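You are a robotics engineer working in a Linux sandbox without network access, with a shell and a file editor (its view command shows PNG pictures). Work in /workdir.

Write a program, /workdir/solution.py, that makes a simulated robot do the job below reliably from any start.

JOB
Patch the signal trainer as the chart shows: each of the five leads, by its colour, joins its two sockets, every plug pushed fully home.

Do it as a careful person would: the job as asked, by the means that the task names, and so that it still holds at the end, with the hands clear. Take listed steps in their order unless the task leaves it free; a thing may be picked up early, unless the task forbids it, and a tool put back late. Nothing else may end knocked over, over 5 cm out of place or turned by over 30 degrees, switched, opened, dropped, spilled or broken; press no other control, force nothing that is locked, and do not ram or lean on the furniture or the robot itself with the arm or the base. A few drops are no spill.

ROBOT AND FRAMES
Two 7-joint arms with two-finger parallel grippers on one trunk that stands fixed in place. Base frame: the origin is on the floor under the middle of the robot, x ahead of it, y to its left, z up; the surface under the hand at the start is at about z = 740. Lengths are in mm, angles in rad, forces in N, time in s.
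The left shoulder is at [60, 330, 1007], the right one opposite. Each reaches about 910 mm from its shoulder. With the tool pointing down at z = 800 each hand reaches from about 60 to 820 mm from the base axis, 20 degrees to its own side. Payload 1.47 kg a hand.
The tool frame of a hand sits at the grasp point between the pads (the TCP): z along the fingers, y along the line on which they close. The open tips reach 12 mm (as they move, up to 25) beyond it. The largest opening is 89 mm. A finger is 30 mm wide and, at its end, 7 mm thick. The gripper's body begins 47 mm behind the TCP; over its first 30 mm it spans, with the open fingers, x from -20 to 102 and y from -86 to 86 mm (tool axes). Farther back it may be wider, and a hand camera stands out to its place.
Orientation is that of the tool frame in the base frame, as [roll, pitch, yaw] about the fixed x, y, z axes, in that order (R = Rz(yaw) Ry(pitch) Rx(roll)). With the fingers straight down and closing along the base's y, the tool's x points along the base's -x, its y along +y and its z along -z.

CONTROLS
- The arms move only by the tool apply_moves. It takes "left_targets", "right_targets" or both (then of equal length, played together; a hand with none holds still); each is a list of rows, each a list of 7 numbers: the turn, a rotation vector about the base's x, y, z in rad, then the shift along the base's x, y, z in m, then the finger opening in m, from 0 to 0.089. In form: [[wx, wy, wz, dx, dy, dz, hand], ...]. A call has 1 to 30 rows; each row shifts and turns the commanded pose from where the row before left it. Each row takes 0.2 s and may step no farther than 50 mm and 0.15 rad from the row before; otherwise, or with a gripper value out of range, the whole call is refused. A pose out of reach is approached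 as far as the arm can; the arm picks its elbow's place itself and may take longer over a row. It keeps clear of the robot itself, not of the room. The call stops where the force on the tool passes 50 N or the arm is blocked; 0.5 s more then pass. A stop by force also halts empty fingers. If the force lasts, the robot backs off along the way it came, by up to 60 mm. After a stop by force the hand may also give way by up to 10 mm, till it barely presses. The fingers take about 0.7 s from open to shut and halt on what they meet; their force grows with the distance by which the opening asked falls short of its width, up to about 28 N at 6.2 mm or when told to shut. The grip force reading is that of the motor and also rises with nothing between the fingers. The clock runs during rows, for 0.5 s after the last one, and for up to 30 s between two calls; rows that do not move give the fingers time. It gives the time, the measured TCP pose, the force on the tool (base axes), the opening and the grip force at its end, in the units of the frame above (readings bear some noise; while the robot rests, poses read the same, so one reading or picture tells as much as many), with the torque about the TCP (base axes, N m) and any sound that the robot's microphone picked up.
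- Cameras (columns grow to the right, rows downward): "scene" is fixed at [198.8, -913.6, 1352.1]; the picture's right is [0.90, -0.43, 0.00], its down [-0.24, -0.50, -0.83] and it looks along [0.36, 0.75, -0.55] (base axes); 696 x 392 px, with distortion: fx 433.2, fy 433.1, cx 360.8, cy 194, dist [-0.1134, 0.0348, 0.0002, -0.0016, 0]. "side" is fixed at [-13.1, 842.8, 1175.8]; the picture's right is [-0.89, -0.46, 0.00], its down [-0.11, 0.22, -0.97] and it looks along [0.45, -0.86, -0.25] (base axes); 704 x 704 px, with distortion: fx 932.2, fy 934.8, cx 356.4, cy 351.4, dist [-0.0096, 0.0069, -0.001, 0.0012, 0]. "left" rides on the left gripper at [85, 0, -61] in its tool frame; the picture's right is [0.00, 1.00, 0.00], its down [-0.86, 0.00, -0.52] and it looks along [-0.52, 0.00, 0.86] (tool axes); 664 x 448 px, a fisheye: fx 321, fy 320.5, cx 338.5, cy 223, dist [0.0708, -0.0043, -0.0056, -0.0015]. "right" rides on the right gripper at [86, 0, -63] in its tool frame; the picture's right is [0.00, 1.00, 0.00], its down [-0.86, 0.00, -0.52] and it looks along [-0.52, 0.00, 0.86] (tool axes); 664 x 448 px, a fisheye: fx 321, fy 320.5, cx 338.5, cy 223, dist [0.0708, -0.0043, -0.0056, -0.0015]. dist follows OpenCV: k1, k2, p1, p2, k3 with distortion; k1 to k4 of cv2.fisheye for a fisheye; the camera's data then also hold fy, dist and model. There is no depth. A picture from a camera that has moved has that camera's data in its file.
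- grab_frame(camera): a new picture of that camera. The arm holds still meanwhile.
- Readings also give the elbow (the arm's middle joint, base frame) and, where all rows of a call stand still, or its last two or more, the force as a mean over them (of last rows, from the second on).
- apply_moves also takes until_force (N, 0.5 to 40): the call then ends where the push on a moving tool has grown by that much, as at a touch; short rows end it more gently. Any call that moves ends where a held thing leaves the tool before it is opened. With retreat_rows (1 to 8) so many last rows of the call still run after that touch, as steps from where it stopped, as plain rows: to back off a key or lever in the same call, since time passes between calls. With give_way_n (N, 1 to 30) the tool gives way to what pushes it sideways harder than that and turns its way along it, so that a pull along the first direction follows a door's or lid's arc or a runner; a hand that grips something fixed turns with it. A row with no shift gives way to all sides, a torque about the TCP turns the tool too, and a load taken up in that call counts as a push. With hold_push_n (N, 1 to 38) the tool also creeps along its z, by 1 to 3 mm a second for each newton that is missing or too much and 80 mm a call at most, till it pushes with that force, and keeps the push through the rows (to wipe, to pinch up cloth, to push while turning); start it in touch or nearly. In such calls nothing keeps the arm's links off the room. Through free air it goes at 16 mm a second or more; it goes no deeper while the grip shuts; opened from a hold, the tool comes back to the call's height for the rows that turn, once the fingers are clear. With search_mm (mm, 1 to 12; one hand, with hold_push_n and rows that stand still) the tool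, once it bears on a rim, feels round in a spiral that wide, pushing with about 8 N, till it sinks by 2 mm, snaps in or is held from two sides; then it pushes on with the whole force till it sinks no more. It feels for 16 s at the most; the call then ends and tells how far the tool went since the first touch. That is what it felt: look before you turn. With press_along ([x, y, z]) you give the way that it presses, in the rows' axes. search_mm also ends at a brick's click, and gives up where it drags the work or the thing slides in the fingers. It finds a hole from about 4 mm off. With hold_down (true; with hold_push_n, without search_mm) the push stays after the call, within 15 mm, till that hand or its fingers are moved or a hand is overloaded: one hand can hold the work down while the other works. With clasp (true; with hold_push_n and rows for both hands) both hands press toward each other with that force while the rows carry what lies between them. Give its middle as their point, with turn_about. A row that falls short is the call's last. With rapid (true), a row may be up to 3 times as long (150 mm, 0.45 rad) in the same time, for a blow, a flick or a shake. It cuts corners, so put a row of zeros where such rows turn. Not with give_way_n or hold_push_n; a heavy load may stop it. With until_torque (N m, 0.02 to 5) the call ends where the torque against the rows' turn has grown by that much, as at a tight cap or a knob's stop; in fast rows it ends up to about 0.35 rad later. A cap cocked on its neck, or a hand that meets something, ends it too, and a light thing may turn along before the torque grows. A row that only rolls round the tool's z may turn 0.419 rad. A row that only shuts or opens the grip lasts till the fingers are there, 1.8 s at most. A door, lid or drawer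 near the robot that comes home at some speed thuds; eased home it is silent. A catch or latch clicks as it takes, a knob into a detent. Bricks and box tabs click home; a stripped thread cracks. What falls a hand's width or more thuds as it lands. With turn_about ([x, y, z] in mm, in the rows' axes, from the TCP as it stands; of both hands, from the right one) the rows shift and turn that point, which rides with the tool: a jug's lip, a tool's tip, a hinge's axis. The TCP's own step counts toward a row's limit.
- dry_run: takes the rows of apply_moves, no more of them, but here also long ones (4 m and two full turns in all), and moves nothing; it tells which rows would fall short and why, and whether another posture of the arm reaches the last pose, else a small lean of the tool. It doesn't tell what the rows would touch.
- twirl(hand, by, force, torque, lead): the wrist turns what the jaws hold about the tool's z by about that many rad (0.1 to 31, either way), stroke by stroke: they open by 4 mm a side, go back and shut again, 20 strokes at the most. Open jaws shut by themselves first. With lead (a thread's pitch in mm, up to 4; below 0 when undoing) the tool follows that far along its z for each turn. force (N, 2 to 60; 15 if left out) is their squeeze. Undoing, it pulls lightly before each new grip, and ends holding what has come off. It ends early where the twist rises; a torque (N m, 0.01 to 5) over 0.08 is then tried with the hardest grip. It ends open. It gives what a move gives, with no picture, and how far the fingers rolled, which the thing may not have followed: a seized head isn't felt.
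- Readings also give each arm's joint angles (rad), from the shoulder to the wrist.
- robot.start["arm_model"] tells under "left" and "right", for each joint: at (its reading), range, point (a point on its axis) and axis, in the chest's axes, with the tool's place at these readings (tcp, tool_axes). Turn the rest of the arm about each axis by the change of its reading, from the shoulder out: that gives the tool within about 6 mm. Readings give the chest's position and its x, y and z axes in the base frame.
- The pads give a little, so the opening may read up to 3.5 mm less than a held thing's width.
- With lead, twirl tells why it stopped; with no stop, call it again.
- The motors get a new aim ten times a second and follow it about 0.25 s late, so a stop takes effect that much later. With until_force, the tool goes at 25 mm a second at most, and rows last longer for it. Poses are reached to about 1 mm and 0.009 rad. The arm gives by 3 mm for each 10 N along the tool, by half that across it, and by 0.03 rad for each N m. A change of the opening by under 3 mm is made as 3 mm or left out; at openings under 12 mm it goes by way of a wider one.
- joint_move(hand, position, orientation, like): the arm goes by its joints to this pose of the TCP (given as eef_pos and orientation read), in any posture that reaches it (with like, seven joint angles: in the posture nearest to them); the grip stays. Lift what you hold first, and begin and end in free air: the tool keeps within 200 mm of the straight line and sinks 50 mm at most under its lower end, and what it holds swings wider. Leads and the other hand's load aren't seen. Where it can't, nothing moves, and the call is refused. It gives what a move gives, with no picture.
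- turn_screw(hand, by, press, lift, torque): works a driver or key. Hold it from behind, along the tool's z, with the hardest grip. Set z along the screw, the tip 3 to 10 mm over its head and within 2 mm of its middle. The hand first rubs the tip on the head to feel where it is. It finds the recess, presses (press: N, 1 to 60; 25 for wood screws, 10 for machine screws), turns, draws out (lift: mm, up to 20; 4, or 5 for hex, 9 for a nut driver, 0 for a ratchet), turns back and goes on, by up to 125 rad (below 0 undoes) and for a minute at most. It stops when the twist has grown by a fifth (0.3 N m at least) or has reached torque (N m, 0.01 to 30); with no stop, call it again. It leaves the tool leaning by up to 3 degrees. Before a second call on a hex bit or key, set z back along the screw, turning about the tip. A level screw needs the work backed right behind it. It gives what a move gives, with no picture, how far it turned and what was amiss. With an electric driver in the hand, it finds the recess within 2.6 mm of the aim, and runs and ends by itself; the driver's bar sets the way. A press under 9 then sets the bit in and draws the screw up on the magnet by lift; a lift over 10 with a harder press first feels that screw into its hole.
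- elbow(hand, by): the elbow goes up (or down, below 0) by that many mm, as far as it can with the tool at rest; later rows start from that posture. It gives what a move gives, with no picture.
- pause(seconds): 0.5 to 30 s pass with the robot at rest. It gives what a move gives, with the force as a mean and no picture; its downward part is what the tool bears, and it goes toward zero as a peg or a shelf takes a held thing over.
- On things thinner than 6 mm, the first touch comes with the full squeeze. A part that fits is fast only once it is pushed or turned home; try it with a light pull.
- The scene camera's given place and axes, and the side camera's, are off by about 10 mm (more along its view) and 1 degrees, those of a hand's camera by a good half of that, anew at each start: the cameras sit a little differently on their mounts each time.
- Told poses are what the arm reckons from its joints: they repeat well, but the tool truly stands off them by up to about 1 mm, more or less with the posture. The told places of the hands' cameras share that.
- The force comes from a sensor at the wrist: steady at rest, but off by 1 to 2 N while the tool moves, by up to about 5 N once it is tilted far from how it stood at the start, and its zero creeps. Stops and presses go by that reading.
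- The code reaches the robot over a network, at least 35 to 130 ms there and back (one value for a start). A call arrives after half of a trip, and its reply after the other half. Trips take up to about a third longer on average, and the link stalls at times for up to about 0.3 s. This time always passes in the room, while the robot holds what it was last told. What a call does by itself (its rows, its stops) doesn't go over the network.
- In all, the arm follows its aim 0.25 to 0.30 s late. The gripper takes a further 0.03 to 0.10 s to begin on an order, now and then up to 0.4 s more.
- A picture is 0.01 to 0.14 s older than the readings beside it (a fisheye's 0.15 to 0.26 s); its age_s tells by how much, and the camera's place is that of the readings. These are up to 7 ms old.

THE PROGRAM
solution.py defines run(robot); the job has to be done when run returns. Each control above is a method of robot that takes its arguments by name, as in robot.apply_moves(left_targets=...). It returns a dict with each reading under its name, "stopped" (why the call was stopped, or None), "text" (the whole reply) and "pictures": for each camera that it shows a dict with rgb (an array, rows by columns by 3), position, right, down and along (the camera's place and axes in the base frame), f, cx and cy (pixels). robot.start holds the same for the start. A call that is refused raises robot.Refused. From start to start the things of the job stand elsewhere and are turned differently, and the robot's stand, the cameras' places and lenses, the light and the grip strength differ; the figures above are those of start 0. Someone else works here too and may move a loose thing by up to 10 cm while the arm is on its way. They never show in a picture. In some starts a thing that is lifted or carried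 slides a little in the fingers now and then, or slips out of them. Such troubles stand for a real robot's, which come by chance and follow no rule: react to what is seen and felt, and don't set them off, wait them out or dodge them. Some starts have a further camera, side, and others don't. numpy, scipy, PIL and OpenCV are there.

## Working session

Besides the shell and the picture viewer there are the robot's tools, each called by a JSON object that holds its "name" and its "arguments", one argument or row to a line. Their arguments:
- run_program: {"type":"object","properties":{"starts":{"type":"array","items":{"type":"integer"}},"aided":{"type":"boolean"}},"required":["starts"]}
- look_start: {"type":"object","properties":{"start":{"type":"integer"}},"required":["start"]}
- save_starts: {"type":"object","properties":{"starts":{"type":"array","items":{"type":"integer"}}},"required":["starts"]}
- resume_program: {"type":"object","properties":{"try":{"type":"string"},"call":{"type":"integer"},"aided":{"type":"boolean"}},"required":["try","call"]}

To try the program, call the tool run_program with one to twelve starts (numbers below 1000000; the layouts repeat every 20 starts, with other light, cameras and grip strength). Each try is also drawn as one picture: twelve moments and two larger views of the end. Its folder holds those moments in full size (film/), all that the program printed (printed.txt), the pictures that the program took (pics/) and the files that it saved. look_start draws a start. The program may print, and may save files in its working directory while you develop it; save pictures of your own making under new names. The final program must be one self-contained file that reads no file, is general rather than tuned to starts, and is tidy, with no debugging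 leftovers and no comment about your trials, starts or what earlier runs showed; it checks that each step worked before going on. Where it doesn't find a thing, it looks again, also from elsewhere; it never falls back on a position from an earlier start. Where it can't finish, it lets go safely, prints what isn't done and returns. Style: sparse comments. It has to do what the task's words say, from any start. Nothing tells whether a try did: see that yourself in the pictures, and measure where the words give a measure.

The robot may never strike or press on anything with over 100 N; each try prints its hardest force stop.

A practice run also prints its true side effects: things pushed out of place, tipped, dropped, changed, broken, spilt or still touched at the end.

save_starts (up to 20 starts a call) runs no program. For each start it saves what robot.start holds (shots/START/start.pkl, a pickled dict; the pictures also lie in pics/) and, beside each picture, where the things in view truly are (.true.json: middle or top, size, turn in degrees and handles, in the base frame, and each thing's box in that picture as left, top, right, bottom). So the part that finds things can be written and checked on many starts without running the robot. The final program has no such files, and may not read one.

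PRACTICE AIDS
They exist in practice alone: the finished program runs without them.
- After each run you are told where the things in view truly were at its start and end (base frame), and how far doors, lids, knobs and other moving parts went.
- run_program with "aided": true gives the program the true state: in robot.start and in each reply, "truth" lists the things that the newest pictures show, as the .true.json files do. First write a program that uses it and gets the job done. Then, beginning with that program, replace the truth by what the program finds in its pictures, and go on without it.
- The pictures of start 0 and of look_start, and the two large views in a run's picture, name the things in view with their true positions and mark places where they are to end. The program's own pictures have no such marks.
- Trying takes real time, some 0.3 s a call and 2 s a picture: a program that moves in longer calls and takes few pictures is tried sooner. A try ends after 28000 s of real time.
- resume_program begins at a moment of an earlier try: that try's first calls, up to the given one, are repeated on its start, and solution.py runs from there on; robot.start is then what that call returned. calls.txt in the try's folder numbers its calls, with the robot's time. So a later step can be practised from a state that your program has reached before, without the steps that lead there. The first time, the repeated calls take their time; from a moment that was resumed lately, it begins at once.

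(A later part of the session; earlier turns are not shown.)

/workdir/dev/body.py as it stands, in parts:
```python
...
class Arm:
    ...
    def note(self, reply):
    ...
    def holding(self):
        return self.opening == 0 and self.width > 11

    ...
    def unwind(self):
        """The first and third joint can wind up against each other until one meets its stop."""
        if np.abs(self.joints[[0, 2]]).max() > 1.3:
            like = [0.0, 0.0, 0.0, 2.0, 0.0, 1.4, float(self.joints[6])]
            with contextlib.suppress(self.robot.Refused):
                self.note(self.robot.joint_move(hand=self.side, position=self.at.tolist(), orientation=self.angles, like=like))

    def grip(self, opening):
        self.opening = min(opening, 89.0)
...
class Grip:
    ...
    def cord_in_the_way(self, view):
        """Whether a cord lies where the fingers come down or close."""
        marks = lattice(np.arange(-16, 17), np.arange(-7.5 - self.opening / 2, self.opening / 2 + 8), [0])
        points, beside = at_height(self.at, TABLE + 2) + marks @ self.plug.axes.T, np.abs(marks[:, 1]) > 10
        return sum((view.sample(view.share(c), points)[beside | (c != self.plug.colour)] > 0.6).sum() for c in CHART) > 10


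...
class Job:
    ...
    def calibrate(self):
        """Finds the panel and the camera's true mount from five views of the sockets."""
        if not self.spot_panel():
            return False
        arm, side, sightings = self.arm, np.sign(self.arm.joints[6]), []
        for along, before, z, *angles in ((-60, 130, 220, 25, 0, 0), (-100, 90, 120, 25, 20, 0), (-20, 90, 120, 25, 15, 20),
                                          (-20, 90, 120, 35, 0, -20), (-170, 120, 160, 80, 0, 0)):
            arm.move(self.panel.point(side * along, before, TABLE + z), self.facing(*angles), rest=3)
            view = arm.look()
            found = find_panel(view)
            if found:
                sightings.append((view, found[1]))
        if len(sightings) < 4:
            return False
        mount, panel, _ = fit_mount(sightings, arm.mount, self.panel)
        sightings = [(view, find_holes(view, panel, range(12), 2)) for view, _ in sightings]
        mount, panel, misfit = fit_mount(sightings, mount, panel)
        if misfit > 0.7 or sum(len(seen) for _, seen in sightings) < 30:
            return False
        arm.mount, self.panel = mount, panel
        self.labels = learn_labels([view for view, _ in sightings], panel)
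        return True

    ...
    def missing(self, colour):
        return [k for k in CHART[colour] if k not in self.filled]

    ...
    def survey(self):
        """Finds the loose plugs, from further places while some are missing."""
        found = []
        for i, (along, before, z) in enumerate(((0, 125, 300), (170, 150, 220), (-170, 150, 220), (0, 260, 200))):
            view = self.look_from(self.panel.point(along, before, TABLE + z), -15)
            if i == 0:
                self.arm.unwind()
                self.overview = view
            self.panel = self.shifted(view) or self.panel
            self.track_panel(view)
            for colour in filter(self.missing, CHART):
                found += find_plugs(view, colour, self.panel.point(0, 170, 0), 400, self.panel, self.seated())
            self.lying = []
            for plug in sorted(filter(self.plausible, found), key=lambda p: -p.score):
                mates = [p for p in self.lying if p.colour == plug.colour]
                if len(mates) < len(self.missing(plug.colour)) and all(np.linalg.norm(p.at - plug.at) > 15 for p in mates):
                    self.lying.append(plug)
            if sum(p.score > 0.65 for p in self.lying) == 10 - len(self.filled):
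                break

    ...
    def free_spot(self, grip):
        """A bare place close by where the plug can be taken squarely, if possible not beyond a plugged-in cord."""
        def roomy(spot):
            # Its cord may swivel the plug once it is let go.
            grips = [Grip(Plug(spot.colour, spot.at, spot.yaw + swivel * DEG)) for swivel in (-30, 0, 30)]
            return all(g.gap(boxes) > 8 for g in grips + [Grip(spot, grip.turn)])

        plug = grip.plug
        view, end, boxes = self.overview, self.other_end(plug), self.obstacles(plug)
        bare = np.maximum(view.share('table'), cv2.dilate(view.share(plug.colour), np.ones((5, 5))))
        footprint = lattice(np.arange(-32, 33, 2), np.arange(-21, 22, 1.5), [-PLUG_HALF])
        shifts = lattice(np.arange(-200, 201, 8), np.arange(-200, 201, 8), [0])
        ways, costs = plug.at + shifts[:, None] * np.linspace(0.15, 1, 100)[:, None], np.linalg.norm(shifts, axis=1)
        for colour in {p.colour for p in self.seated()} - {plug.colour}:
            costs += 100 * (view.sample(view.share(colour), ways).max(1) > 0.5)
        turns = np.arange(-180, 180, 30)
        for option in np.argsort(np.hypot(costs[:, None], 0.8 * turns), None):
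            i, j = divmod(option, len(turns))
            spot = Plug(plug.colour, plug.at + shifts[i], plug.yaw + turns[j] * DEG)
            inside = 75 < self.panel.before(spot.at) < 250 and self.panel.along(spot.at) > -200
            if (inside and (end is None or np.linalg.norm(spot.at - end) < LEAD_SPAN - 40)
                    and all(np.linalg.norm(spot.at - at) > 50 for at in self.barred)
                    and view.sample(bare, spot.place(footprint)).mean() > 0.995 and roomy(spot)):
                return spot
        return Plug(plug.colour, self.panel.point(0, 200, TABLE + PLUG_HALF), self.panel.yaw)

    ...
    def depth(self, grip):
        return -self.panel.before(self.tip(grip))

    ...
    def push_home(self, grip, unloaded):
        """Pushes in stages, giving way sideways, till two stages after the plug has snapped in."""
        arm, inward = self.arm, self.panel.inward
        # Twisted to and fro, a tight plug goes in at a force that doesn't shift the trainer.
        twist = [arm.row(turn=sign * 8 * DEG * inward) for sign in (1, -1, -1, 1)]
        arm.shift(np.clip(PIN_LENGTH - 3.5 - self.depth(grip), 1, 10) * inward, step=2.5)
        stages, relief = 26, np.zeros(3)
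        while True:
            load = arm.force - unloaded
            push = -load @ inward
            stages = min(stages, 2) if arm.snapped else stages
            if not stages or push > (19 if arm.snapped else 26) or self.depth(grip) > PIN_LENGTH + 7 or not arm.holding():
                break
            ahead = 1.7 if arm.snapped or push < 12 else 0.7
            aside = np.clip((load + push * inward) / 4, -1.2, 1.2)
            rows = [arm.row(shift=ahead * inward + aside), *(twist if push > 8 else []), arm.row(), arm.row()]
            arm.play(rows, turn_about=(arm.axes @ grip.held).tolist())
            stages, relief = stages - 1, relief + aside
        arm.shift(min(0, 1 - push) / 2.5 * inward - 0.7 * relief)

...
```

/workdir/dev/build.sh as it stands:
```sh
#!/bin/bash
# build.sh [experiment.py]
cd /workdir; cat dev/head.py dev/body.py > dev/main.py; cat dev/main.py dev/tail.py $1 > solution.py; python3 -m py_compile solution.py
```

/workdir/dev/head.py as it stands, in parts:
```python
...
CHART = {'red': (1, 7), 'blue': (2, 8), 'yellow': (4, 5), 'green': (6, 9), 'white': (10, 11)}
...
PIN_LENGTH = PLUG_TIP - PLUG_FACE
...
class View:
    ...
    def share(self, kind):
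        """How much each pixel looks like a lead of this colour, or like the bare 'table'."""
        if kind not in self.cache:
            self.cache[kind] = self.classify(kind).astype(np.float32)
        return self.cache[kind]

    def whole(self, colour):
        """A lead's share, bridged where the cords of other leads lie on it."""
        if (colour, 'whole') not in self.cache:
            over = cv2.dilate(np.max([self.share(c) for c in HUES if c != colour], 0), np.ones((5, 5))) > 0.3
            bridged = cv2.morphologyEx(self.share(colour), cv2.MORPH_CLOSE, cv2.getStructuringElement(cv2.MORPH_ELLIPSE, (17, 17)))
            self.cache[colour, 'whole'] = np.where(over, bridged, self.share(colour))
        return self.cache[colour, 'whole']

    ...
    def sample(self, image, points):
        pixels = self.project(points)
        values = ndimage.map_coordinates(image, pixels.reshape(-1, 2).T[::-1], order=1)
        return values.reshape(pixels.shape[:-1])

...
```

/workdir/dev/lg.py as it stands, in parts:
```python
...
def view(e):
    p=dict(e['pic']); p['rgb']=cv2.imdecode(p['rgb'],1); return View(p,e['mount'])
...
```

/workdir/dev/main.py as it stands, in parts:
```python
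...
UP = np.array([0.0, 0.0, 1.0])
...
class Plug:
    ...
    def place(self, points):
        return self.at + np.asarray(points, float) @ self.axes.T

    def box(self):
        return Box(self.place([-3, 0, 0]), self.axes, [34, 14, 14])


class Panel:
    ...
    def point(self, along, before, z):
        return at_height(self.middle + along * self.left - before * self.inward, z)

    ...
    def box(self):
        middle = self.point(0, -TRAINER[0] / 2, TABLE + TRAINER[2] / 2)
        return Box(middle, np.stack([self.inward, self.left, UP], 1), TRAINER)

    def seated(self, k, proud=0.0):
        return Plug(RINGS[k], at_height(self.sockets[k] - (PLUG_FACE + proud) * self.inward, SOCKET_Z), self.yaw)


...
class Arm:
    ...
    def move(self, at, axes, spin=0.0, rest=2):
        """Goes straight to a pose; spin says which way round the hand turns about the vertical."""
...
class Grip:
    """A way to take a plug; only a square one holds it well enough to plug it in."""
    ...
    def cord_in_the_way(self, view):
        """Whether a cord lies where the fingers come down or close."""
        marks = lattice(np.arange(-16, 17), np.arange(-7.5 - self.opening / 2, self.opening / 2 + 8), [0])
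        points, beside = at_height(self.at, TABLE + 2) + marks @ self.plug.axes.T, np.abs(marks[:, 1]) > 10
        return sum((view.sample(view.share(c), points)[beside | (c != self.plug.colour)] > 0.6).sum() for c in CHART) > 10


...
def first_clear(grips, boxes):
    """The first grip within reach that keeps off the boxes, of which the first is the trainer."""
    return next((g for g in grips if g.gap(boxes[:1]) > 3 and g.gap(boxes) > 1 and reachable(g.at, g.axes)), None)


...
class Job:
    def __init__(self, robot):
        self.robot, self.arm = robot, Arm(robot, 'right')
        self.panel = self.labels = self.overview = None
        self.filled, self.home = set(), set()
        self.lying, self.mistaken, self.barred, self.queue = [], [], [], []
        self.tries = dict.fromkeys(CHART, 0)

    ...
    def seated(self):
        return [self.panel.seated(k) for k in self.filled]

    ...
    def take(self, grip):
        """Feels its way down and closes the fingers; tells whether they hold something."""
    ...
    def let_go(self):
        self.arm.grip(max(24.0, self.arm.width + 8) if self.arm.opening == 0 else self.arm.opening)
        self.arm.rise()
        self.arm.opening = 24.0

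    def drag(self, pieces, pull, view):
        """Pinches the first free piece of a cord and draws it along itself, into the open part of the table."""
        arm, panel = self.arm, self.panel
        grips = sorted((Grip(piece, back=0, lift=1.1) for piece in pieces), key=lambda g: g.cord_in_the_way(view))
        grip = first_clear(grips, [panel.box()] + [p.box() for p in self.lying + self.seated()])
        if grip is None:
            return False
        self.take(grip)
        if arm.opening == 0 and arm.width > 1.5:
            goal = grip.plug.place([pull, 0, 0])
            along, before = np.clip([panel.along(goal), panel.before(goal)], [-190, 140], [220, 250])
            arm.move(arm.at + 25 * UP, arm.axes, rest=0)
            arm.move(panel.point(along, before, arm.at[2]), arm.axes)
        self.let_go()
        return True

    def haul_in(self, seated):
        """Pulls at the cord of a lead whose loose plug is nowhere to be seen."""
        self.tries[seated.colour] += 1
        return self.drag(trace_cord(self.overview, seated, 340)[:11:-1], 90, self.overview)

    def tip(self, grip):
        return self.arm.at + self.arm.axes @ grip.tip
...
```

View /workdir/view/a.png

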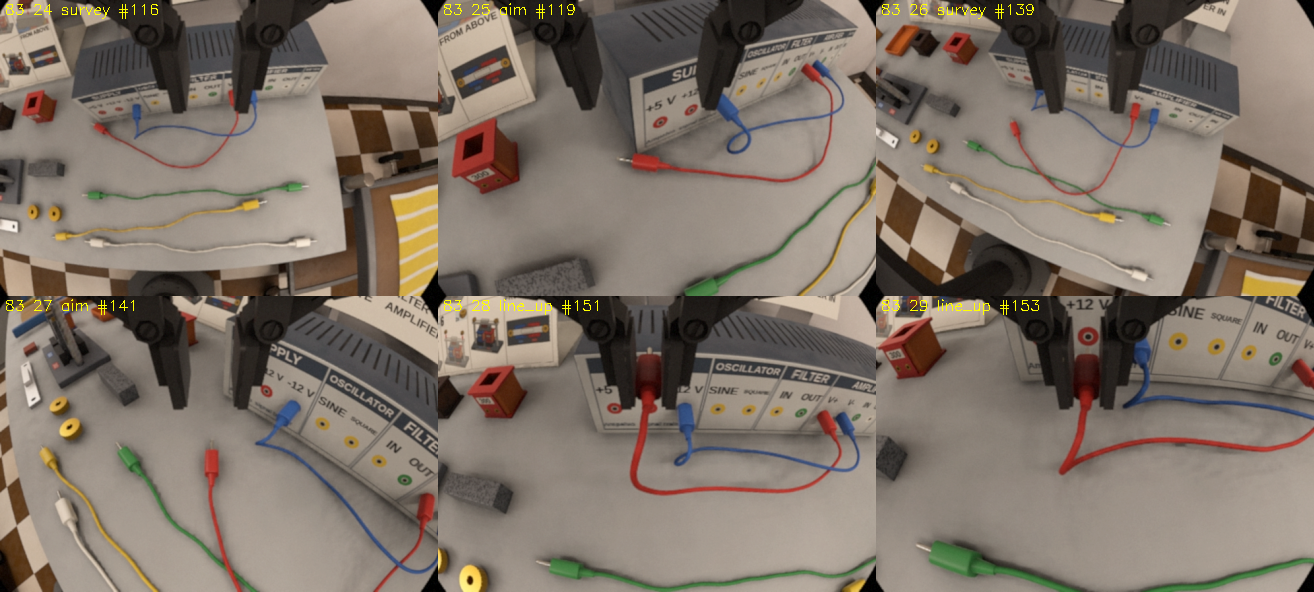

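```bash
cd /workdir/dev; cp body.py body_029.py; cp head.py head_029.py; python3 - <<'E'
s=open('body.py').read()
old=s[s.index("    def drag(self"):s.index("    def haul_in")]
new='''    def drag(self, pieces, pull, view):
        """Pinches the first free piece of a cord and draws it along itself, into the open part of the table."""
        def drawbacks(grip):
            tried = sum(np.linalg.norm(grip.at - at) < 15 for at in self.pinched)
            return tried, grip.cord_in_the_way(view) or grip.cord_in_the_way(self.overview)

        arm, panel = self.arm, self.panel
        grips = sorted((Grip(piece, opening=16, back=0, lift=1.1) for piece in pieces), key=drawbacks)
        grip = first_clear(grips, [panel.box()] + [p.box() for p in self.lying + self.seated()])
        if grip is None:
            return False
        self.pinched.append(grip.at)
        self.take(grip)
        if arm.opening == 0 and arm.width > 1.2:
            goal = grip.plug.place([pull, 0, 0])
            along, before = np.clip([panel.along(goal), panel.before(goal)], [-190, 140], [220, 250])
            arm.move(arm.at + 25 * UP, arm.axes, rest=0)
            arm.move(panel.point(along, before, arm.at[2]), arm.axes)
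        self.let_go()
        return True

'''
s=s.replace(old,new)
s=s.replace("self.lying, self.mistaken, self.barred, self.queue = [], [], [], []","self.lying, self.queue = [], []\n        self.mistaken, self.barred, self.pinched = [], [], []")
open('body.py','w').write(s)
E
./build.sh; awk 'length>120{print FILENAME": "FNR": "length}' head.py body.py; python3 - <<'E'
import ast,re
src=open('/workdir/dev/main.py').read(); t=ast.parse(src)
names=[n.name for n in ast.walk(t) if isinstance(n,(ast.FunctionDef,ast.ClassDef))]+[x.id for n in t.body if isinstance(n,ast.Assign) for x in n.targets if isinstance(x,ast.Name)]
for n in names:
    if len(re.findall(r'\b'+n+r'\b',src))<2: print('unused',n)
for f in ast.walk(t):
    if isinstance(f,ast.FunctionDef):
        st={n.id for n in ast.walk(f) if isinstance(n,ast.Name) and isinstance(n.ctx,ast.Store)}|{a.arg for a in f.args.args}
        ld={n.id for n in ast.walk(f) if isinstance(n,ast.Name) and isinstance(n.ctx,ast.Load)}
        if st-ld-{'_','self'}: print(f.name,st-ld)
attrs={n.attr for n in ast.walk(t) if isinstance(n,ast.Attribute) and isinstance(n.ctx,ast.Store)}-{n.attr for n in ast.walk(t) if isinstance(n,ast.Attribute) and isinstance(n.ctx,ast.Load)}
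print(attrs)
E
```

```text
head.py: 197: 131
body.py: 98: 127
body.py: 139: 122
body.py: 188: 124
body.py: 248: 123
body.py: 290: 121
body.py: 476: 122
unused run
set()
```

```bash
cd /workdir/dev; python3 - <<'E'
def rep(f,pairs):
    s=open(f).read()
    for a,b in pairs:
        assert s.count(a)==1,a
        s=s.replace(a,b)
    open(f,'w').write(s)
rep('head.py',[("""            bridged = cv2.morphologyEx(self.share(colour), cv2.MORPH_CLOSE, cv2.getStructuringElement(cv2.MORPH_ELLIPSE, (17, 17)))
""","""            disc = cv2.getStructuringElement(cv2.MORPH_ELLIPSE, (17, 17))
            bridged = cv2.morphologyEx(self.share(colour), cv2.MORPH_CLOSE, disc)
""")])
rep('body.py',[("""                self.note(self.robot.joint_move(hand=self.side, position=self.at.tolist(), orientation=self.angles, like=like))
""","""                self.note(self.robot.joint_move(hand=self.side, position=self.at.tolist(),
                                                orientation=self.angles, like=like))
"""),
("""        return sum((view.sample(view.share(c), points)[beside | (c != self.plug.colour)] > 0.6).sum() for c in CHART) > 10
""","""        shares = [view.sample(view.share(colour), points)[beside | (colour != self.plug.colour)] for colour in CHART]
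        return (np.concatenate(shares) > 0.6).sum() > 10
"""),
("""        for along, before, z, *angles in ((-60, 130, 220, 25, 0, 0), (-100, 90, 120, 25, 20, 0), (-20, 90, 120, 25, 15, 20),
                                          (-20, 90, 120, 35, 0, -20), (-170, 120, 160, 80, 0, 0)):
""","""        poses = ((-60, 130, 220, 25, 0, 0), (-100, 90, 120, 25, 20, 0), (-20, 90, 120, 25, 15, 20),
                 (-20, 90, 120, 35, 0, -20), (-170, 120, 160, 80, 0, 0))
        for along, before, z, *angles in poses:
"""),
("""                mates = [p for p in self.lying if p.colour == plug.colour]
                if len(mates) < len(self.missing(plug.colour)) and all(np.linalg.norm(p.at - plug.at) > 15 for p in mates):
""","""                gaps = [np.linalg.norm(p.at - plug.at) for p in self.lying if p.colour == plug.colour]
                if len(gaps) < len(self.missing(plug.colour)) and all(gap > 15 for gap in gaps):
"""),
("""        \"\"\"A bare place close by where the plug can be taken squarely, if possible not beyond a plugged-in cord.\"\"\"
""","""        \"\"\"A bare place close by where the plug can be taken squarely, if possible not beyond a plugged-in cord.\"\"\"
"""),
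("""            if not stages or push > (19 if arm.snapped else 26) or self.depth(grip) > PIN_LENGTH + 7 or not arm.holding():
""","""            too_far = push > (19 if arm.snapped else 26) or self.depth(grip) > PIN_LENGTH + 7
            if not stages or too_far or not arm.holding():
"""),
])
E
sed -n '288,296p' body.py; ./build.sh; awk 'length>120{print FILENAME": "FNR": "length": "$0}' head.py body.py
```

```text
        """The best grip on a plug that clears the trainer and the other plugs, or None."""
        away = np.sign(plug.axes[:, 1] @ self.panel.inward) * DEG
        grips = [Grip(plug, lean=lean * away, opening=opening, lift=2.2 - lean / 10)
                 for lean in (0, 4, 8) for opening in (24, 20)]
        grips = [grip for grip in grips if not grip.cord_in_the_way(plug.view)]
        grips += [Grip(plug, turn, 0, opening, back, 4.8) for turn, back in ((0, 8), (np.pi, 4)) for opening in (24, 20)]
        grips += [Grip(plug, 0, lean * away, 22, 2, 1.1) for lean in (12, 16, 20)]
        grips += [Grip(plug, turn * DEG, 0, 54, 6, 8.5, -np.sign(turn) * aside)
                  for aside in (0, 6, 12, 16) for turn in (90, -90, 80, -80, 100, -100)]
body.py: 293: 121:         grips += [Grip(plug, turn, 0, opening, back, 4.8) for turn, back in ((0, 8), (np.pi, 4)) for opening in (24, 20)]
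```

```bash
cd /workdir/dev; python3 - <<'E'
s=open('body.py').read()
a="        grips += [Grip(plug, turn, 0, opening, back, 4.8) for turn, back in ((0, 8), (np.pi, 4)) for opening in (24, 20)]\n"
b="        grips += [Grip(plug, turn, 0, opening, back, 4.8)\n                  for turn, back in ((0, 8), (np.pi, 4)) for opening in (24, 20)]\n"
assert a in s; open('body.py','w').write(s.replace(a,b))
E
./build.sh
```

```text
(no output)
```

{"name": "run_program", "arguments": {
  "starts": [316,281,282,284,285,287,288,289,290,292,294,297]
}}

```text
start 316: the program ran to its end; ended at 924 s after 474 calls; force stops 0; side effects: none; picture: runs/030_start316/film.png
truly, at the start (base frame, mm): red patch lead middle [567.0, -284.0, 743.0]; red patch plug middle [598.0, -99.0, 747.0], turned -25.0 degrees; red patch plug middle [538.0, -470.0, 747.0], turned 179.0 degrees; blue patch lead middle [585.0, -362.0, 743.0]; blue patch plug middle [641.0, -184.0, 747.0], turned 84.0 degrees; blue patch plug middle [555.0, -548.0, 747.0], turned 40.0 degrees; yellow patch lead middle [423.0, -330.0, 743.0]; yellow patch plug middle [423.0, -142.0, 747.0], turned -19.0 degrees; yellow patch plug middle [423.0, -518.0, 747.0], turned -165.0 degrees; green patch lead middle [485.0, -317.0, 743.0]; green patch plug middle [500.0, -130.0, 747.0], turned 175.0 degrees; green patch plug middle [471.0, -505.0, 747.0], turned 1.0 degrees; white patch lead middle [381.0, -327.0, 743.0]; white patch plug middle [385.0, -139.0, 747.0], turned 3.0 degrees; white patch plug middle [375.0, -515.0, 747.0], turned 172.0 degrees; iron yoke middle [509.0, 0.0, 753.0], turned -90.0 degrees
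truly, at the end (base frame, mm): red patch lead middle [597.0, -281.0, 763.0]; red patch plug middle [646.0, -200.0, 786.0], turned -89.0 degrees; red patch plug middle [637.0, -410.0, 786.0], turned 90.0 degrees; blue patch lead middle [594.0, -325.0, 764.0]; blue patch plug middle [644.0, -235.0, 786.0], turned -91.0 degrees; blue patch plug middle [635.0, -445.0, 786.0], turned 90.0 degrees; yellow patch lead middle [539.0, -317.0, 765.0]; yellow patch plug middle [641.0, -305.0, 786.0], turned -46.0 degrees; yellow patch plug middle [640.0, -340.0, 786.0], turned 108.0 degrees; green patch lead middle [538.0, -421.0, 763.0]; green patch plug middle [638.0, -375.0, 786.0], turned 5.0 degrees; green patch plug middle [633.0, -480.0, 786.0], turned 130.0 degrees; white patch lead middle [530.0, -524.0, 764.0]; white patch plug middle [632.0, -515.0, 786.0], turned -11.0 degrees; white patch plug middle [630.0, -550.0, 786.0], turned 103.0 degrees; signal trainer middle [704.0, -361.0, 795.0], turned -93.0 degrees
10 [2, 4, 2, 2, 2]

start 281: the program ran to its end; ended at 699 s after 361 calls; force stops 0; side effects: none; picture: runs/030_start281/film.png
truly, at the start (base frame, mm): red patch lead middle [512.0, -228.0, 743.0]; red patch plug middle [515.0, -40.0, 747.0], turned -4.0 degrees; red patch plug middle [508.0, -416.0, 747.0], turned 178.0 degrees; blue patch lead middle [452.0, -216.0, 743.0]; blue patch plug middle [453.0, -28.0, 747.0], turned -172.0 degrees; blue patch plug middle [452.0, -404.0, 747.0], turned -9.0 degrees; yellow patch lead middle [373.0, -230.0, 743.0]; yellow patch plug middle [373.0, -42.0, 747.0], turned -19.0 degrees; yellow patch plug middle [373.0, -418.0, 747.0], turned -165.0 degrees; green patch lead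 middle [408.0, -226.0, 743.0]; green patch plug middle [408.0, -38.0, 747.0], turned 179.0 degrees; green patch plug middle [408.0, -414.0, 747.0], turned 5.0 degrees; white patch lead middle [332.0, -157.0, 743.0]; white patch plug middle [327.0, 31.0, 747.0], turned 6.0 degrees; white patch plug middle [336.0, -345.0, 747.0], turned 175.0 degrees; iron yoke middle [459.0, 100.0, 753.0], turned -90.0 degrees
truly, at the end (base frame, mm): red patch lead middle [473.0, -152.0, 766.0]; red patch plug middle [552.0, -38.0, 786.0], turned -85.0 degrees; red patch plug middle [567.0, -247.0, 786.0], turned -96.0 degrees; blue patch lead middle [516.0, -166.0, 765.0]; blue patch plug middle [554.0, -73.0, 786.0], turned -83.0 degrees; blue patch plug middle [570.0, -282.0, 786.0], turned 97.0 degrees; yellow patch lead middle [460.0, -168.0, 765.0]; yellow patch plug middle [560.0, -142.0, 786.0], turned 50.0 degrees; yellow patch plug middle [562.0, -177.0, 786.0], turned 153.0 degrees; green patch lead middle [471.0, -270.0, 763.0]; green patch plug middle [565.0, -212.0, 786.0], turned 70.0 degrees; green patch plug middle [572.0, -317.0, 786.0], turned 168.0 degrees; white patch lead middle [474.0, -374.0, 765.0]; white patch plug middle [575.0, -352.0, 786.0], turned -110.0 degrees; white patch plug middle [577.0, -387.0, 786.0], turned -170.0 degrees; signal trainer middle [628.0, -190.0, 795.0], turned -86.0 degrees
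10 [2, 2, 2, 2, 2]

start 282: the program ran to its end; ended at 709 s after 363 calls; force stops 0; side effects: none; picture: runs/030_start282/film.png
truly, at the start (base frame, mm): red patch lead middle [627.0, -235.0, 743.0]; red patch plug middle [632.0, -47.0, 747.0], turned -5.0 degrees; red patch plug middle [622.0, -423.0, 747.0], turned 178.0 degrees; blue patch lead middle [554.0, -210.0, 743.0]; blue patch plug middle [567.0, -23.0, 747.0], turned -175.0 degrees; blue patch plug middle [542.0, -398.0, 747.0], turned -12.0 degrees; yellow patch lead middle [473.0, -230.0, 743.0]; yellow patch plug middle [473.0, -42.0, 747.0], turned -19.0 degrees; yellow patch plug middle [473.0, -418.0, 747.0], turned -165.0 degrees; green patch lead middle [510.0, -230.0, 743.0]; green patch plug middle [510.0, -42.0, 747.0], turned -156.0 degrees; green patch plug middle [510.0, -418.0, 747.0], turned -20.0 degrees; white patch lead middle [432.0, -227.0, 743.0]; white patch plug middle [431.0, -39.0, 747.0], turned 5.0 degrees; white patch plug middle [432.0, -415.0, 747.0], turned 174.0 degrees; brass thumb nut middle [469.0, 68.0, 747.0], turned -90.0 degrees
truly, at the end (base frame, mm): red patch lead middle [609.0, -136.0, 763.0]; red patch plug middle [708.0, -42.0, 786.0], turned -97.0 degrees; red patch plug middle [680.0, -250.0, 786.0], turned -113.0 degrees; blue patch lead middle [606.0, -169.0, 764.0]; blue patch plug middle [703.0, -77.0, 786.0], turned 39.0 degrees; blue patch plug middle [675.0, -285.0, 786.0], turned -134.0 degrees; yellow patch lead middle [593.0, -144.0, 772.0]; yellow patch plug middle [694.0, -146.0, 786.0], turned -98.0 degrees; yellow patch plug middle [689.0, -181.0, 786.0], turned -112.0 degrees; green patch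 lead middle [599.0, -227.0, 771.0]; green patch plug middle [685.0, -216.0, 786.0], turned 60.0 degrees; green patch plug middle [670.0, -320.0, 786.0], turned 92.0 degrees; white patch lead middle [563.0, -356.0, 765.0]; white patch plug middle [666.0, -354.0, 786.0], turned -77.0 degrees; white patch plug middle [661.0, -389.0, 786.0], turned 111.0 degrees; signal trainer middle [751.0, -207.0, 795.0], turned -98.0 degrees
10 [3, 2, 2, 2, 2]

start 284: the program ran to its end; ended at 737 s after 386 calls; force stops 0; side effects: none; picture: runs/030_start284/film.png
truly, at the start (base frame, mm): red patch lead middle [479.0, -165.0, 743.0]; red patch plug middle [502.0, 22.0, 747.0], turned -10.0 degrees; red patch plug middle [454.0, -351.0, 747.0], turned 172.0 degrees; blue patch lead middle [396.0, -185.0, 743.0]; blue patch plug middle [397.0, 3.0, 747.0], turned -172.0 degrees; blue patch plug middle [395.0, -373.0, 747.0], turned -9.0 degrees; yellow patch lead middle [326.0, -206.0, 743.0]; yellow patch plug middle [328.0, -18.0, 747.0], turned 3.0 degrees; yellow patch plug middle [324.0, -394.0, 747.0], turned 173.0 degrees; green patch lead middle [361.0, -185.0, 743.0]; green patch plug middle [365.0, 2.0, 747.0], turned 178.0 degrees; green patch plug middle [357.0, -373.0, 747.0], turned 4.0 degrees; white patch lead middle [270.0, -229.0, 743.0]; white patch plug middle [292.0, -42.0, 747.0], turned -2.0 degrees; white patch plug middle [248.0, -416.0, 747.0], turned 167.0 degrees; brass thumb nut middle [319.0, 68.0, 747.0], turned -90.0 degrees
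truly, at the end (base frame, mm): red patch lead middle [459.0, -118.0, 766.0]; red patch plug middle [553.0, -20.0, 786.0], turned 13.0 degrees; red patch plug middle [537.0, -229.0, 786.0], turned -140.0 degrees; blue patch lead middle [497.0, -141.0, 765.0]; blue patch plug middle [551.0, -55.0, 786.0], turned -91.0 degrees; blue patch plug middle [535.0, -264.0, 786.0], turned 88.0 degrees; yellow patch lead middle [443.0, -131.0, 766.0]; yellow patch plug middle [545.0, -124.0, 786.0], turned -17.0 degrees; yellow patch plug middle [543.0, -159.0, 786.0], turned 177.0 degrees; green patch lead middle [459.0, -209.0, 766.0]; green patch plug middle [540.0, -194.0, 786.0], turned -81.0 degrees; green patch plug middle [532.0, -299.0, 786.0], turned 95.0 degrees; white patch lead middle [427.0, -342.0, 765.0]; white patch plug middle [530.0, -334.0, 786.0], turned -73.0 degrees; white patch plug middle [527.0, -369.0, 786.0], turned -147.0 degrees; signal trainer middle [606.0, -182.0, 795.0], turned -94.0 degrees
10 [2, 2, 2, 2, 2]

start 285: the program ran to its end; ended at 796 s after 444 calls; force stops 0; side effects: none; picture: runs/030_start285/film.png
truly, at the start (base frame, mm): red patch lead middle [554.0, -148.0, 743.0]; red patch plug middle [583.0, 38.0, 747.0], turned 65.0 degrees; red patch plug middle [541.0, -335.0, 747.0], turned 128.0 degrees; blue patch lead middle [524.0, -264.0, 743.0]; blue patch plug middle [553.0, -78.0, 747.0], turned 143.0 degrees; blue patch plug middle [497.0, -450.0, 747.0], turned 64.0 degrees; yellow patch lead middle [373.0, -230.0, 743.0]; yellow patch plug middle [373.0, -42.0, 747.0], turned -19.0 degrees; yellow patch plug middle [373.0, -418.0, 747.0], turned -165.0 degrees; green patch lead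 middle [410.0, -223.0, 743.0]; green patch plug middle [405.0, -35.0, 747.0], turned -179.0 degrees; green patch plug middle [416.0, -410.0, 747.0], turned 7.0 degrees; white patch lead middle [314.0, -181.0, 743.0]; white patch plug middle [300.0, 7.0, 747.0], turned 9.0 degrees; white patch plug middle [328.0, -368.0, 747.0], turned 178.0 degrees; brass thumb nut middle [369.0, 68.0, 747.0], turned -90.0 degrees
truly, at the end (base frame, mm): red patch lead middle [528.0, -146.0, 764.0]; red patch plug middle [614.0, -43.0, 786.0], turned -79.0 degrees; red patch plug middle [615.0, -253.0, 786.0], turned -100.0 degrees; blue patch lead middle [540.0, -178.0, 762.0]; blue patch plug middle [614.0, -78.0, 786.0], turned -90.0 degrees; blue patch plug middle [615.0, -288.0, 786.0], turned 93.0 degrees; yellow patch lead middle [514.0, -156.0, 772.0]; yellow patch plug middle [614.0, -148.0, 786.0], turned -87.0 degrees; yellow patch plug middle [614.0, -183.0, 786.0], turned -160.0 degrees; green patch lead middle [539.0, -238.0, 770.0]; green patch plug middle [614.0, -218.0, 786.0], turned 89.0 degrees; green patch plug middle [615.0, -323.0, 786.0], turned 105.0 degrees; white patch lead middle [513.0, -374.0, 765.0]; white patch plug middle [615.0, -358.0, 786.0], turned -131.0 degrees; white patch plug middle [615.0, -393.0, 786.0], turned -115.0 degrees; signal trainer middle [679.0, -201.0, 795.0], turned -90.0 degrees
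10 [3, 2, 2, 2, 2]

start 287: the program ran to its end; ended at 732 s after 370 calls; force stops 0; side effects: none; picture: runs/030_start287/film.png
truly, at the start (base frame, mm): red patch lead middle [501.0, -308.0, 743.0]; red patch plug middle [481.0, -121.0, 747.0], turned 3.0 degrees; red patch plug middle [520.0, -495.0, 747.0], turned -175.0 degrees; blue patch lead middle [448.0, -279.0, 743.0]; blue patch plug middle [446.0, -91.0, 747.0], turned -170.0 degrees; blue patch plug middle [452.0, -467.0, 747.0], turned -7.0 degrees; yellow patch lead middle [373.0, -330.0, 743.0]; yellow patch plug middle [373.0, -142.0, 747.0], turned -19.0 degrees; yellow patch plug middle [373.0, -518.0, 747.0], turned -165.0 degrees; green patch lead middle [407.0, -329.0, 743.0]; green patch plug middle [405.0, -141.0, 747.0], turned 179.0 degrees; green patch plug middle [409.0, -517.0, 747.0], turned 6.0 degrees; white patch lead middle [311.0, -268.0, 743.0]; white patch plug middle [310.0, -80.0, 747.0], turned 5.0 degrees; white patch plug middle [310.0, -456.0, 747.0], turned 174.0 degrees; brass thumb nut middle [369.0, -32.0, 747.0], turned -90.0 degrees
truly, at the end (base frame, mm): red patch lead middle [469.0, -301.0, 764.0]; red patch plug middle [544.0, -189.0, 786.0], turned 27.0 degrees; red patch plug middle [564.0, -398.0, 786.0], turned 146.0 degrees; blue patch lead middle [472.0, -335.0, 767.0]; blue patch plug middle [547.0, -223.0, 786.0], turned -19.0 degrees; blue patch plug middle [567.0, -432.0, 786.0], turned -99.0 degrees; yellow patch lead middle [455.0, -321.0, 765.0]; yellow patch plug middle [554.0, -293.0, 786.0], turned -16.0 degrees; yellow patch plug middle [557.0, -328.0, 786.0], turned 130.0 degrees; green patch lead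 middle [468.0, -423.0, 763.0]; green patch plug middle [561.0, -363.0, 786.0], turned 72.0 degrees; green patch plug middle [570.0, -467.0, 786.0], turned 117.0 degrees; white patch lead middle [474.0, -527.0, 765.0]; white patch plug middle [574.0, -502.0, 786.0], turned -34.0 degrees; white patch plug middle [577.0, -537.0, 786.0], turned -119.0 degrees; signal trainer middle [624.0, -339.0, 795.0], turned -85.0 degrees
10 [2, 2, 2, 2, 2]

start 288: the program ran to its end; ended at 859 s after 416 calls; force stops 0; side effects: none; picture: runs/030_start288/film.png
truly, at the start (base frame, mm): red patch lead middle [615.0, -239.0, 743.0]; red patch plug middle [622.0, -51.0, 747.0], turned -8.0 degrees; red patch plug middle [604.0, -426.0, 747.0], turned 170.0 degrees; blue patch lead middle [562.0, -306.0, 744.0]; blue patch plug middle [607.0, -124.0, 747.0], turned 179.0 degrees; blue patch plug middle [503.0, -483.0, 747.0], turned -72.0 degrees; yellow patch lead middle [423.0, -330.0, 743.0]; yellow patch plug middle [423.0, -142.0, 747.0], turned -19.0 degrees; yellow patch plug middle [423.0, -518.0, 747.0], turned -165.0 degrees; green patch lead middle [531.0, -354.0, 743.0]; green patch plug middle [515.0, -176.0, 747.0], turned -57.0 degrees; green patch plug middle [544.0, -534.0, 747.0], turned -29.0 degrees; white patch lead middle [380.0, -310.0, 743.0]; white patch plug middle [387.0, -122.0, 747.0], turned 3.0 degrees; white patch plug middle [373.0, -497.0, 747.0], turned 171.0 degrees; brass thumb nut middle [419.0, -32.0, 747.0], turned -90.0 degrees
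truly, at the end (base frame, mm): red patch lead middle [610.0, -227.0, 761.0]; red patch plug middle [653.0, -144.0, 786.0], turned -77.0 degrees; red patch plug middle [653.0, -354.0, 786.0], turned 96.0 degrees; blue patch lead middle [612.0, -268.0, 765.0]; blue patch plug middle [653.0, -179.0, 786.0], turned -87.0 degrees; blue patch plug middle [653.0, -389.0, 786.0], turned 93.0 degrees; yellow patch lead middle [551.0, -267.0, 765.0]; yellow patch plug middle [653.0, -249.0, 786.0], turned 19.0 degrees; yellow patch plug middle [653.0, -284.0, 786.0], turned 121.0 degrees; green patch lead middle [555.0, -372.0, 764.0]; green patch plug middle [653.0, -319.0, 786.0], turned 52.0 degrees; green patch plug middle [653.0, -424.0, 786.0], turned 133.0 degrees; white patch lead middle [551.0, -475.0, 765.0]; white patch plug middle [653.0, -459.0, 786.0], turned 67.0 degrees; white patch plug middle [653.0, -494.0, 786.0], turned -116.0 degrees; signal trainer middle [718.0, -302.0, 795.0], turned -90.0 degrees
10 [4, 3, 2, 2, 2]

start 289: the program ran to its end; ended at 755 s after 371 calls; force stops 0; side effects: none; picture: runs/030_start289/film.png
truly, at the start (base frame, mm): red patch lead middle [592.0, -235.0, 743.0]; red patch plug middle [579.0, -47.0, 747.0], turned 1.0 degrees; red patch plug middle [605.0, -422.0, 747.0], turned -177.0 degrees; blue patch lead middle [548.0, -210.0, 743.0]; blue patch plug middle [546.0, -22.0, 747.0], turned -171.0 degrees; blue patch plug middle [551.0, -398.0, 747.0], turned -8.0 degrees; yellow patch lead middle [473.0, -230.0, 743.0]; yellow patch plug middle [473.0, -42.0, 747.0], turned -19.0 degrees; yellow patch plug middle [473.0, -418.0, 747.0], turned -165.0 degrees; green patch lead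 middle [511.0, -205.0, 743.0]; green patch plug middle [512.0, -17.0, 747.0], turned 179.0 degrees; green patch plug middle [509.0, -393.0, 747.0], turned 5.0 degrees; white patch lead middle [408.0, -217.0, 743.0]; white patch plug middle [416.0, -29.0, 747.0], turned 2.0 degrees; white patch plug middle [400.0, -404.0, 747.0], turned 171.0 degrees; brass thumb nut middle [469.0, 68.0, 747.0], turned -90.0 degrees
truly, at the end (base frame, mm): red patch lead middle [563.0, -186.0, 770.0]; red patch plug middle [630.0, -64.0, 786.0], turned 90.0 degrees; red patch plug middle [649.0, -273.0, 786.0], turned 110.0 degrees; blue patch lead middle [585.0, -196.0, 762.0]; blue patch plug middle [634.0, -99.0, 786.0], turned 153.0 degrees; blue patch plug middle [653.0, -308.0, 786.0], turned 114.0 degrees; yellow patch lead middle [541.0, -194.0, 763.0]; yellow patch plug middle [640.0, -168.0, 786.0], turned -34.0 degrees; yellow patch plug middle [643.0, -203.0, 786.0], turned 156.0 degrees; green patch lead middle [553.0, -298.0, 766.0]; green patch plug middle [646.0, -238.0, 786.0], turned 80.0 degrees; green patch plug middle [656.0, -343.0, 786.0], turned 105.0 degrees; white patch lead middle [559.0, -401.0, 765.0]; white patch plug middle [659.0, -378.0, 786.0], turned -66.0 degrees; white patch plug middle [662.0, -413.0, 786.0], turned 129.0 degrees; signal trainer middle [709.0, -215.0, 795.0], turned -85.0 degrees
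10 [3, 2, 2, 2, 2]

start 290: the program ran to its end; ended at 708 s after 364 calls; force stops 0; side effects: none; picture: runs/030_start290/film.png
truly, at the start (base frame, mm): red patch lead middle [482.0, -256.0, 743.0]; red patch plug middle [516.0, -71.0, 747.0], turned 73.0 degrees; red patch plug middle [448.0, -441.0, 747.0], turned 135.0 degrees; blue patch lead middle [493.0, -141.0, 743.0]; blue patch plug middle [519.0, 46.0, 747.0], turned 117.0 degrees; blue patch plug middle [479.0, -327.0, 748.0], turned -11.0 degrees; yellow patch lead middle [323.0, -230.0, 743.0]; yellow patch plug middle [323.0, -42.0, 747.0], turned -19.0 degrees; yellow patch plug middle [323.0, -418.0, 747.0], turned -165.0 degrees; green patch lead middle [384.0, -215.0, 743.0]; green patch plug middle [401.0, -28.0, 747.0], turned 174.0 degrees; green patch plug middle [367.0, -402.0, 747.0], turned 0.0 degrees; white patch lead middle [250.0, -170.0, 743.0]; white patch plug middle [246.0, 18.0, 747.0], turned 6.0 degrees; white patch plug middle [253.0, -358.0, 747.0], turned 175.0 degrees; iron yoke middle [409.0, 100.0, 753.0], turned -90.0 degrees
truly, at the end (base frame, mm): red patch lead middle [496.0, -184.0, 760.0]; red patch plug middle [563.0, -88.0, 786.0], turned 68.0 degrees; red patch plug middle [555.0, -298.0, 786.0], turned 101.0 degrees; blue patch lead middle [479.0, -219.0, 765.0]; blue patch plug middle [561.0, -123.0, 786.0], turned -178.0 degrees; blue patch plug middle [553.0, -333.0, 786.0], turned -129.0 degrees; yellow patch lead middle [463.0, -190.0, 765.0]; yellow patch plug middle [559.0, -193.0, 786.0], turned -70.0 degrees; yellow patch plug middle [557.0, -228.0, 786.0], turned -105.0 degrees; green patch lead middle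 [457.0, -310.0, 764.0]; green patch plug middle [556.0, -263.0, 786.0], turned -64.0 degrees; green patch plug middle [552.0, -368.0, 786.0], turned 126.0 degrees; white patch lead middle [448.0, -414.0, 765.0]; white patch plug middle [550.0, -403.0, 786.0], turned 36.0 degrees; white patch plug middle [549.0, -438.0, 786.0], turned 130.0 degrees; signal trainer middle [622.0, -248.0, 795.0], turned -92.0 degrees
10 [2, 2, 2, 2, 2]

start 292: the program ran to its end; ended at 938 s after 488 calls; force stops 0; side effects: none; picture: runs/030_start292/film.png
truly, at the start (base frame, mm): red patch lead middle [580.0, -268.0, 743.0]; red patch plug middle [580.0, -80.0, 747.0], turned -3.0 degrees; red patch plug middle [581.0, -456.0, 747.0], turned 180.0 degrees; blue patch lead middle [485.0, -219.0, 743.0]; blue patch plug middle [468.0, -32.0, 747.0], turned -166.0 degrees; blue patch plug middle [501.0, -406.0, 747.0], turned -3.0 degrees; yellow patch lead middle [369.0, -208.0, 743.0]; yellow patch plug middle [369.0, -20.0, 747.0], turned 3.0 degrees; yellow patch plug middle [369.0, -396.0, 747.0], turned 174.0 degrees; green patch lead middle [415.0, -216.0, 743.0]; green patch plug middle [412.0, -28.0, 747.0], turned -180.0 degrees; green patch plug middle [419.0, -404.0, 747.0], turned 6.0 degrees; white patch lead middle [332.0, -204.0, 743.0]; white patch plug middle [335.0, -16.0, 747.0], turned 4.0 degrees; white patch plug middle [328.0, -392.0, 747.0], turned 173.0 degrees; iron yoke middle [459.0, 100.0, 753.0], turned -90.0 degrees
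truly, at the end (base frame, mm): red patch lead middle [520.0, -201.0, 763.0]; red patch plug middle [603.0, -93.0, 786.0], turned -83.0 degrees; red patch plug middle [607.0, -303.0, 786.0], turned -127.0 degrees; blue patch lead middle [562.0, -218.0, 765.0]; blue patch plug middle [603.0, -128.0, 786.0], turned -86.0 degrees; blue patch plug middle [608.0, -337.0, 786.0], turned 95.0 degrees; yellow patch lead middle [510.0, -199.0, 764.0]; yellow patch plug middle [605.0, -198.0, 786.0], turned 90.0 degrees; yellow patch plug middle [606.0, -232.0, 786.0], turned -149.0 degrees; green patch lead middle [510.0, -321.0, 763.0]; green patch plug middle [606.0, -268.0, 786.0], turned 44.0 degrees; green patch plug middle [609.0, -373.0, 786.0], turned 125.0 degrees; white patch lead middle [508.0, -426.0, 765.0]; white patch plug middle [610.0, -408.0, 786.0], turned 98.0 degrees; white patch plug middle [610.0, -443.0, 786.0], turned -144.0 degrees; signal trainer middle [671.0, -249.0, 795.0], turned -89.0 degrees
10 [5, 2, 2, 2, 2]

start 294: the program ran to its end; ended at 711 s after 368 calls; force stops 0; side effects: none; picture: runs/030_start294/film.png
truly, at the start (base frame, mm): red patch lead middle [496.0, -124.0, 743.0]; red patch plug middle [525.0, 57.0, 747.0], turned -106.0 degrees; red patch plug middle [482.0, -305.0, 747.0], turned -144.0 degrees; blue patch lead middle [508.0, -182.0, 744.0]; blue patch plug middle [482.0, 1.0, 747.0], turned -132.0 degrees; blue patch plug middle [527.0, -367.0, 747.0], turned -18.0 degrees; yellow patch lead middle [373.0, -230.0, 743.0]; yellow patch plug middle [373.0, -42.0, 747.0], turned -19.0 degrees; yellow patch plug middle [373.0, -418.0, 747.0], turned -165.0 degrees; green patch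 lead middle [427.0, -209.0, 743.0]; green patch plug middle [433.0, -21.0, 747.0], turned 177.0 degrees; green patch plug middle [423.0, -396.0, 747.0], turned 4.0 degrees; white patch lead middle [311.0, -164.0, 743.0]; white patch plug middle [316.0, 24.0, 747.0], turned 3.0 degrees; white patch plug middle [305.0, -351.0, 747.0], turned 172.0 degrees; brass thumb nut middle [369.0, 68.0, 747.0], turned -90.0 degrees
truly, at the end (base frame, mm): red patch lead middle [561.0, -176.0, 763.0]; red patch plug middle [606.0, -94.0, 786.0], turned -87.0 degrees; red patch plug middle [600.0, -304.0, 786.0], turned 93.0 degrees; blue patch lead middle [562.0, -216.0, 764.0]; blue patch plug middle [605.0, -129.0, 786.0], turned -89.0 degrees; blue patch plug middle [599.0, -339.0, 786.0], turned 92.0 degrees; yellow patch lead middle [509.0, -194.0, 764.0]; yellow patch plug middle [603.0, -199.0, 786.0], turned -77.0 degrees; yellow patch plug middle [602.0, -234.0, 786.0], turned -143.0 degrees; green patch lead middle [503.0, -318.0, 763.0]; green patch plug middle [601.0, -269.0, 786.0], turned 60.0 degrees; green patch plug middle [599.0, -374.0, 786.0], turned -162.0 degrees; white patch lead middle [496.0, -422.0, 765.0]; white patch plug middle [598.0, -409.0, 786.0], turned -115.0 degrees; white patch plug middle [597.0, -444.0, 786.0], turned 158.0 degrees; signal trainer middle [667.0, -253.0, 795.0], turned -91.0 degrees
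10 [2, 2, 2, 2, 2]

start 297: the program ran to its end; ended at 727 s after 367 calls; force stops 0; side effects: none; picture: runs/030_start297/film.png
truly, at the start (base frame, mm): red patch lead middle [454.0, -199.0, 743.0]; red patch plug middle [459.0, -11.0, 747.0], turned -5.0 degrees; red patch plug middle [448.0, -387.0, 747.0], turned 178.0 degrees; blue patch lead middle [417.0, -314.0, 743.0]; blue patch plug middle [396.0, -127.0, 747.0], turned -165.0 degrees; blue patch plug middle [439.0, -501.0, 747.0], turned -2.0 degrees; yellow patch lead middle [326.0, -255.0, 743.0]; yellow patch plug middle [323.0, -67.0, 747.0], turned 4.0 degrees; yellow patch plug middle [328.0, -443.0, 747.0], turned 175.0 degrees; green patch lead middle [360.0, -280.0, 743.0]; green patch plug middle [360.0, -92.0, 747.0], turned -156.0 degrees; green patch plug middle [360.0, -468.0, 747.0], turned -20.0 degrees; white patch lead middle [256.0, -164.0, 743.0]; white patch plug middle [254.0, 24.0, 747.0], turned 5.0 degrees; white patch plug middle [257.0, -352.0, 747.0], turned 174.0 degrees; iron yoke middle [409.0, 50.0, 753.0], turned -90.0 degrees
truly, at the end (base frame, mm): red patch lead middle [440.0, -198.0, 768.0]; red patch plug middle [537.0, -105.0, 786.0], turned 65.0 degrees; red patch plug middle [516.0, -314.0, 786.0], turned -97.0 degrees; blue patch lead middle [479.0, -224.0, 765.0]; blue patch plug middle [533.0, -139.0, 786.0], turned -93.0 degrees; blue patch plug middle [513.0, -348.0, 786.0], turned 87.0 degrees; yellow patch lead middle [424.0, -214.0, 765.0]; yellow patch plug middle [527.0, -209.0, 786.0], turned 61.0 degrees; yellow patch plug middle [523.0, -244.0, 786.0], turned 106.0 degrees; green patch lead middle [444.0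, -290.0, 766.0]; green patch plug middle [520.0, -279.0, 786.0], turned -82.0 degrees; green patch plug middle [510.0, -383.0, 786.0], turned 100.0 degrees; white patch lead middle [403.0, -423.0, 765.0]; white patch plug middle [506.0, -418.0, 786.0], turned -108.0 degrees; white patch plug middle [503.0, -453.0, 786.0], turned 119.0 degrees; signal trainer middle [586.0, -268.0, 795.0], turned -96.0 degrees
10 [2, 2, 2, 2, 2]
```

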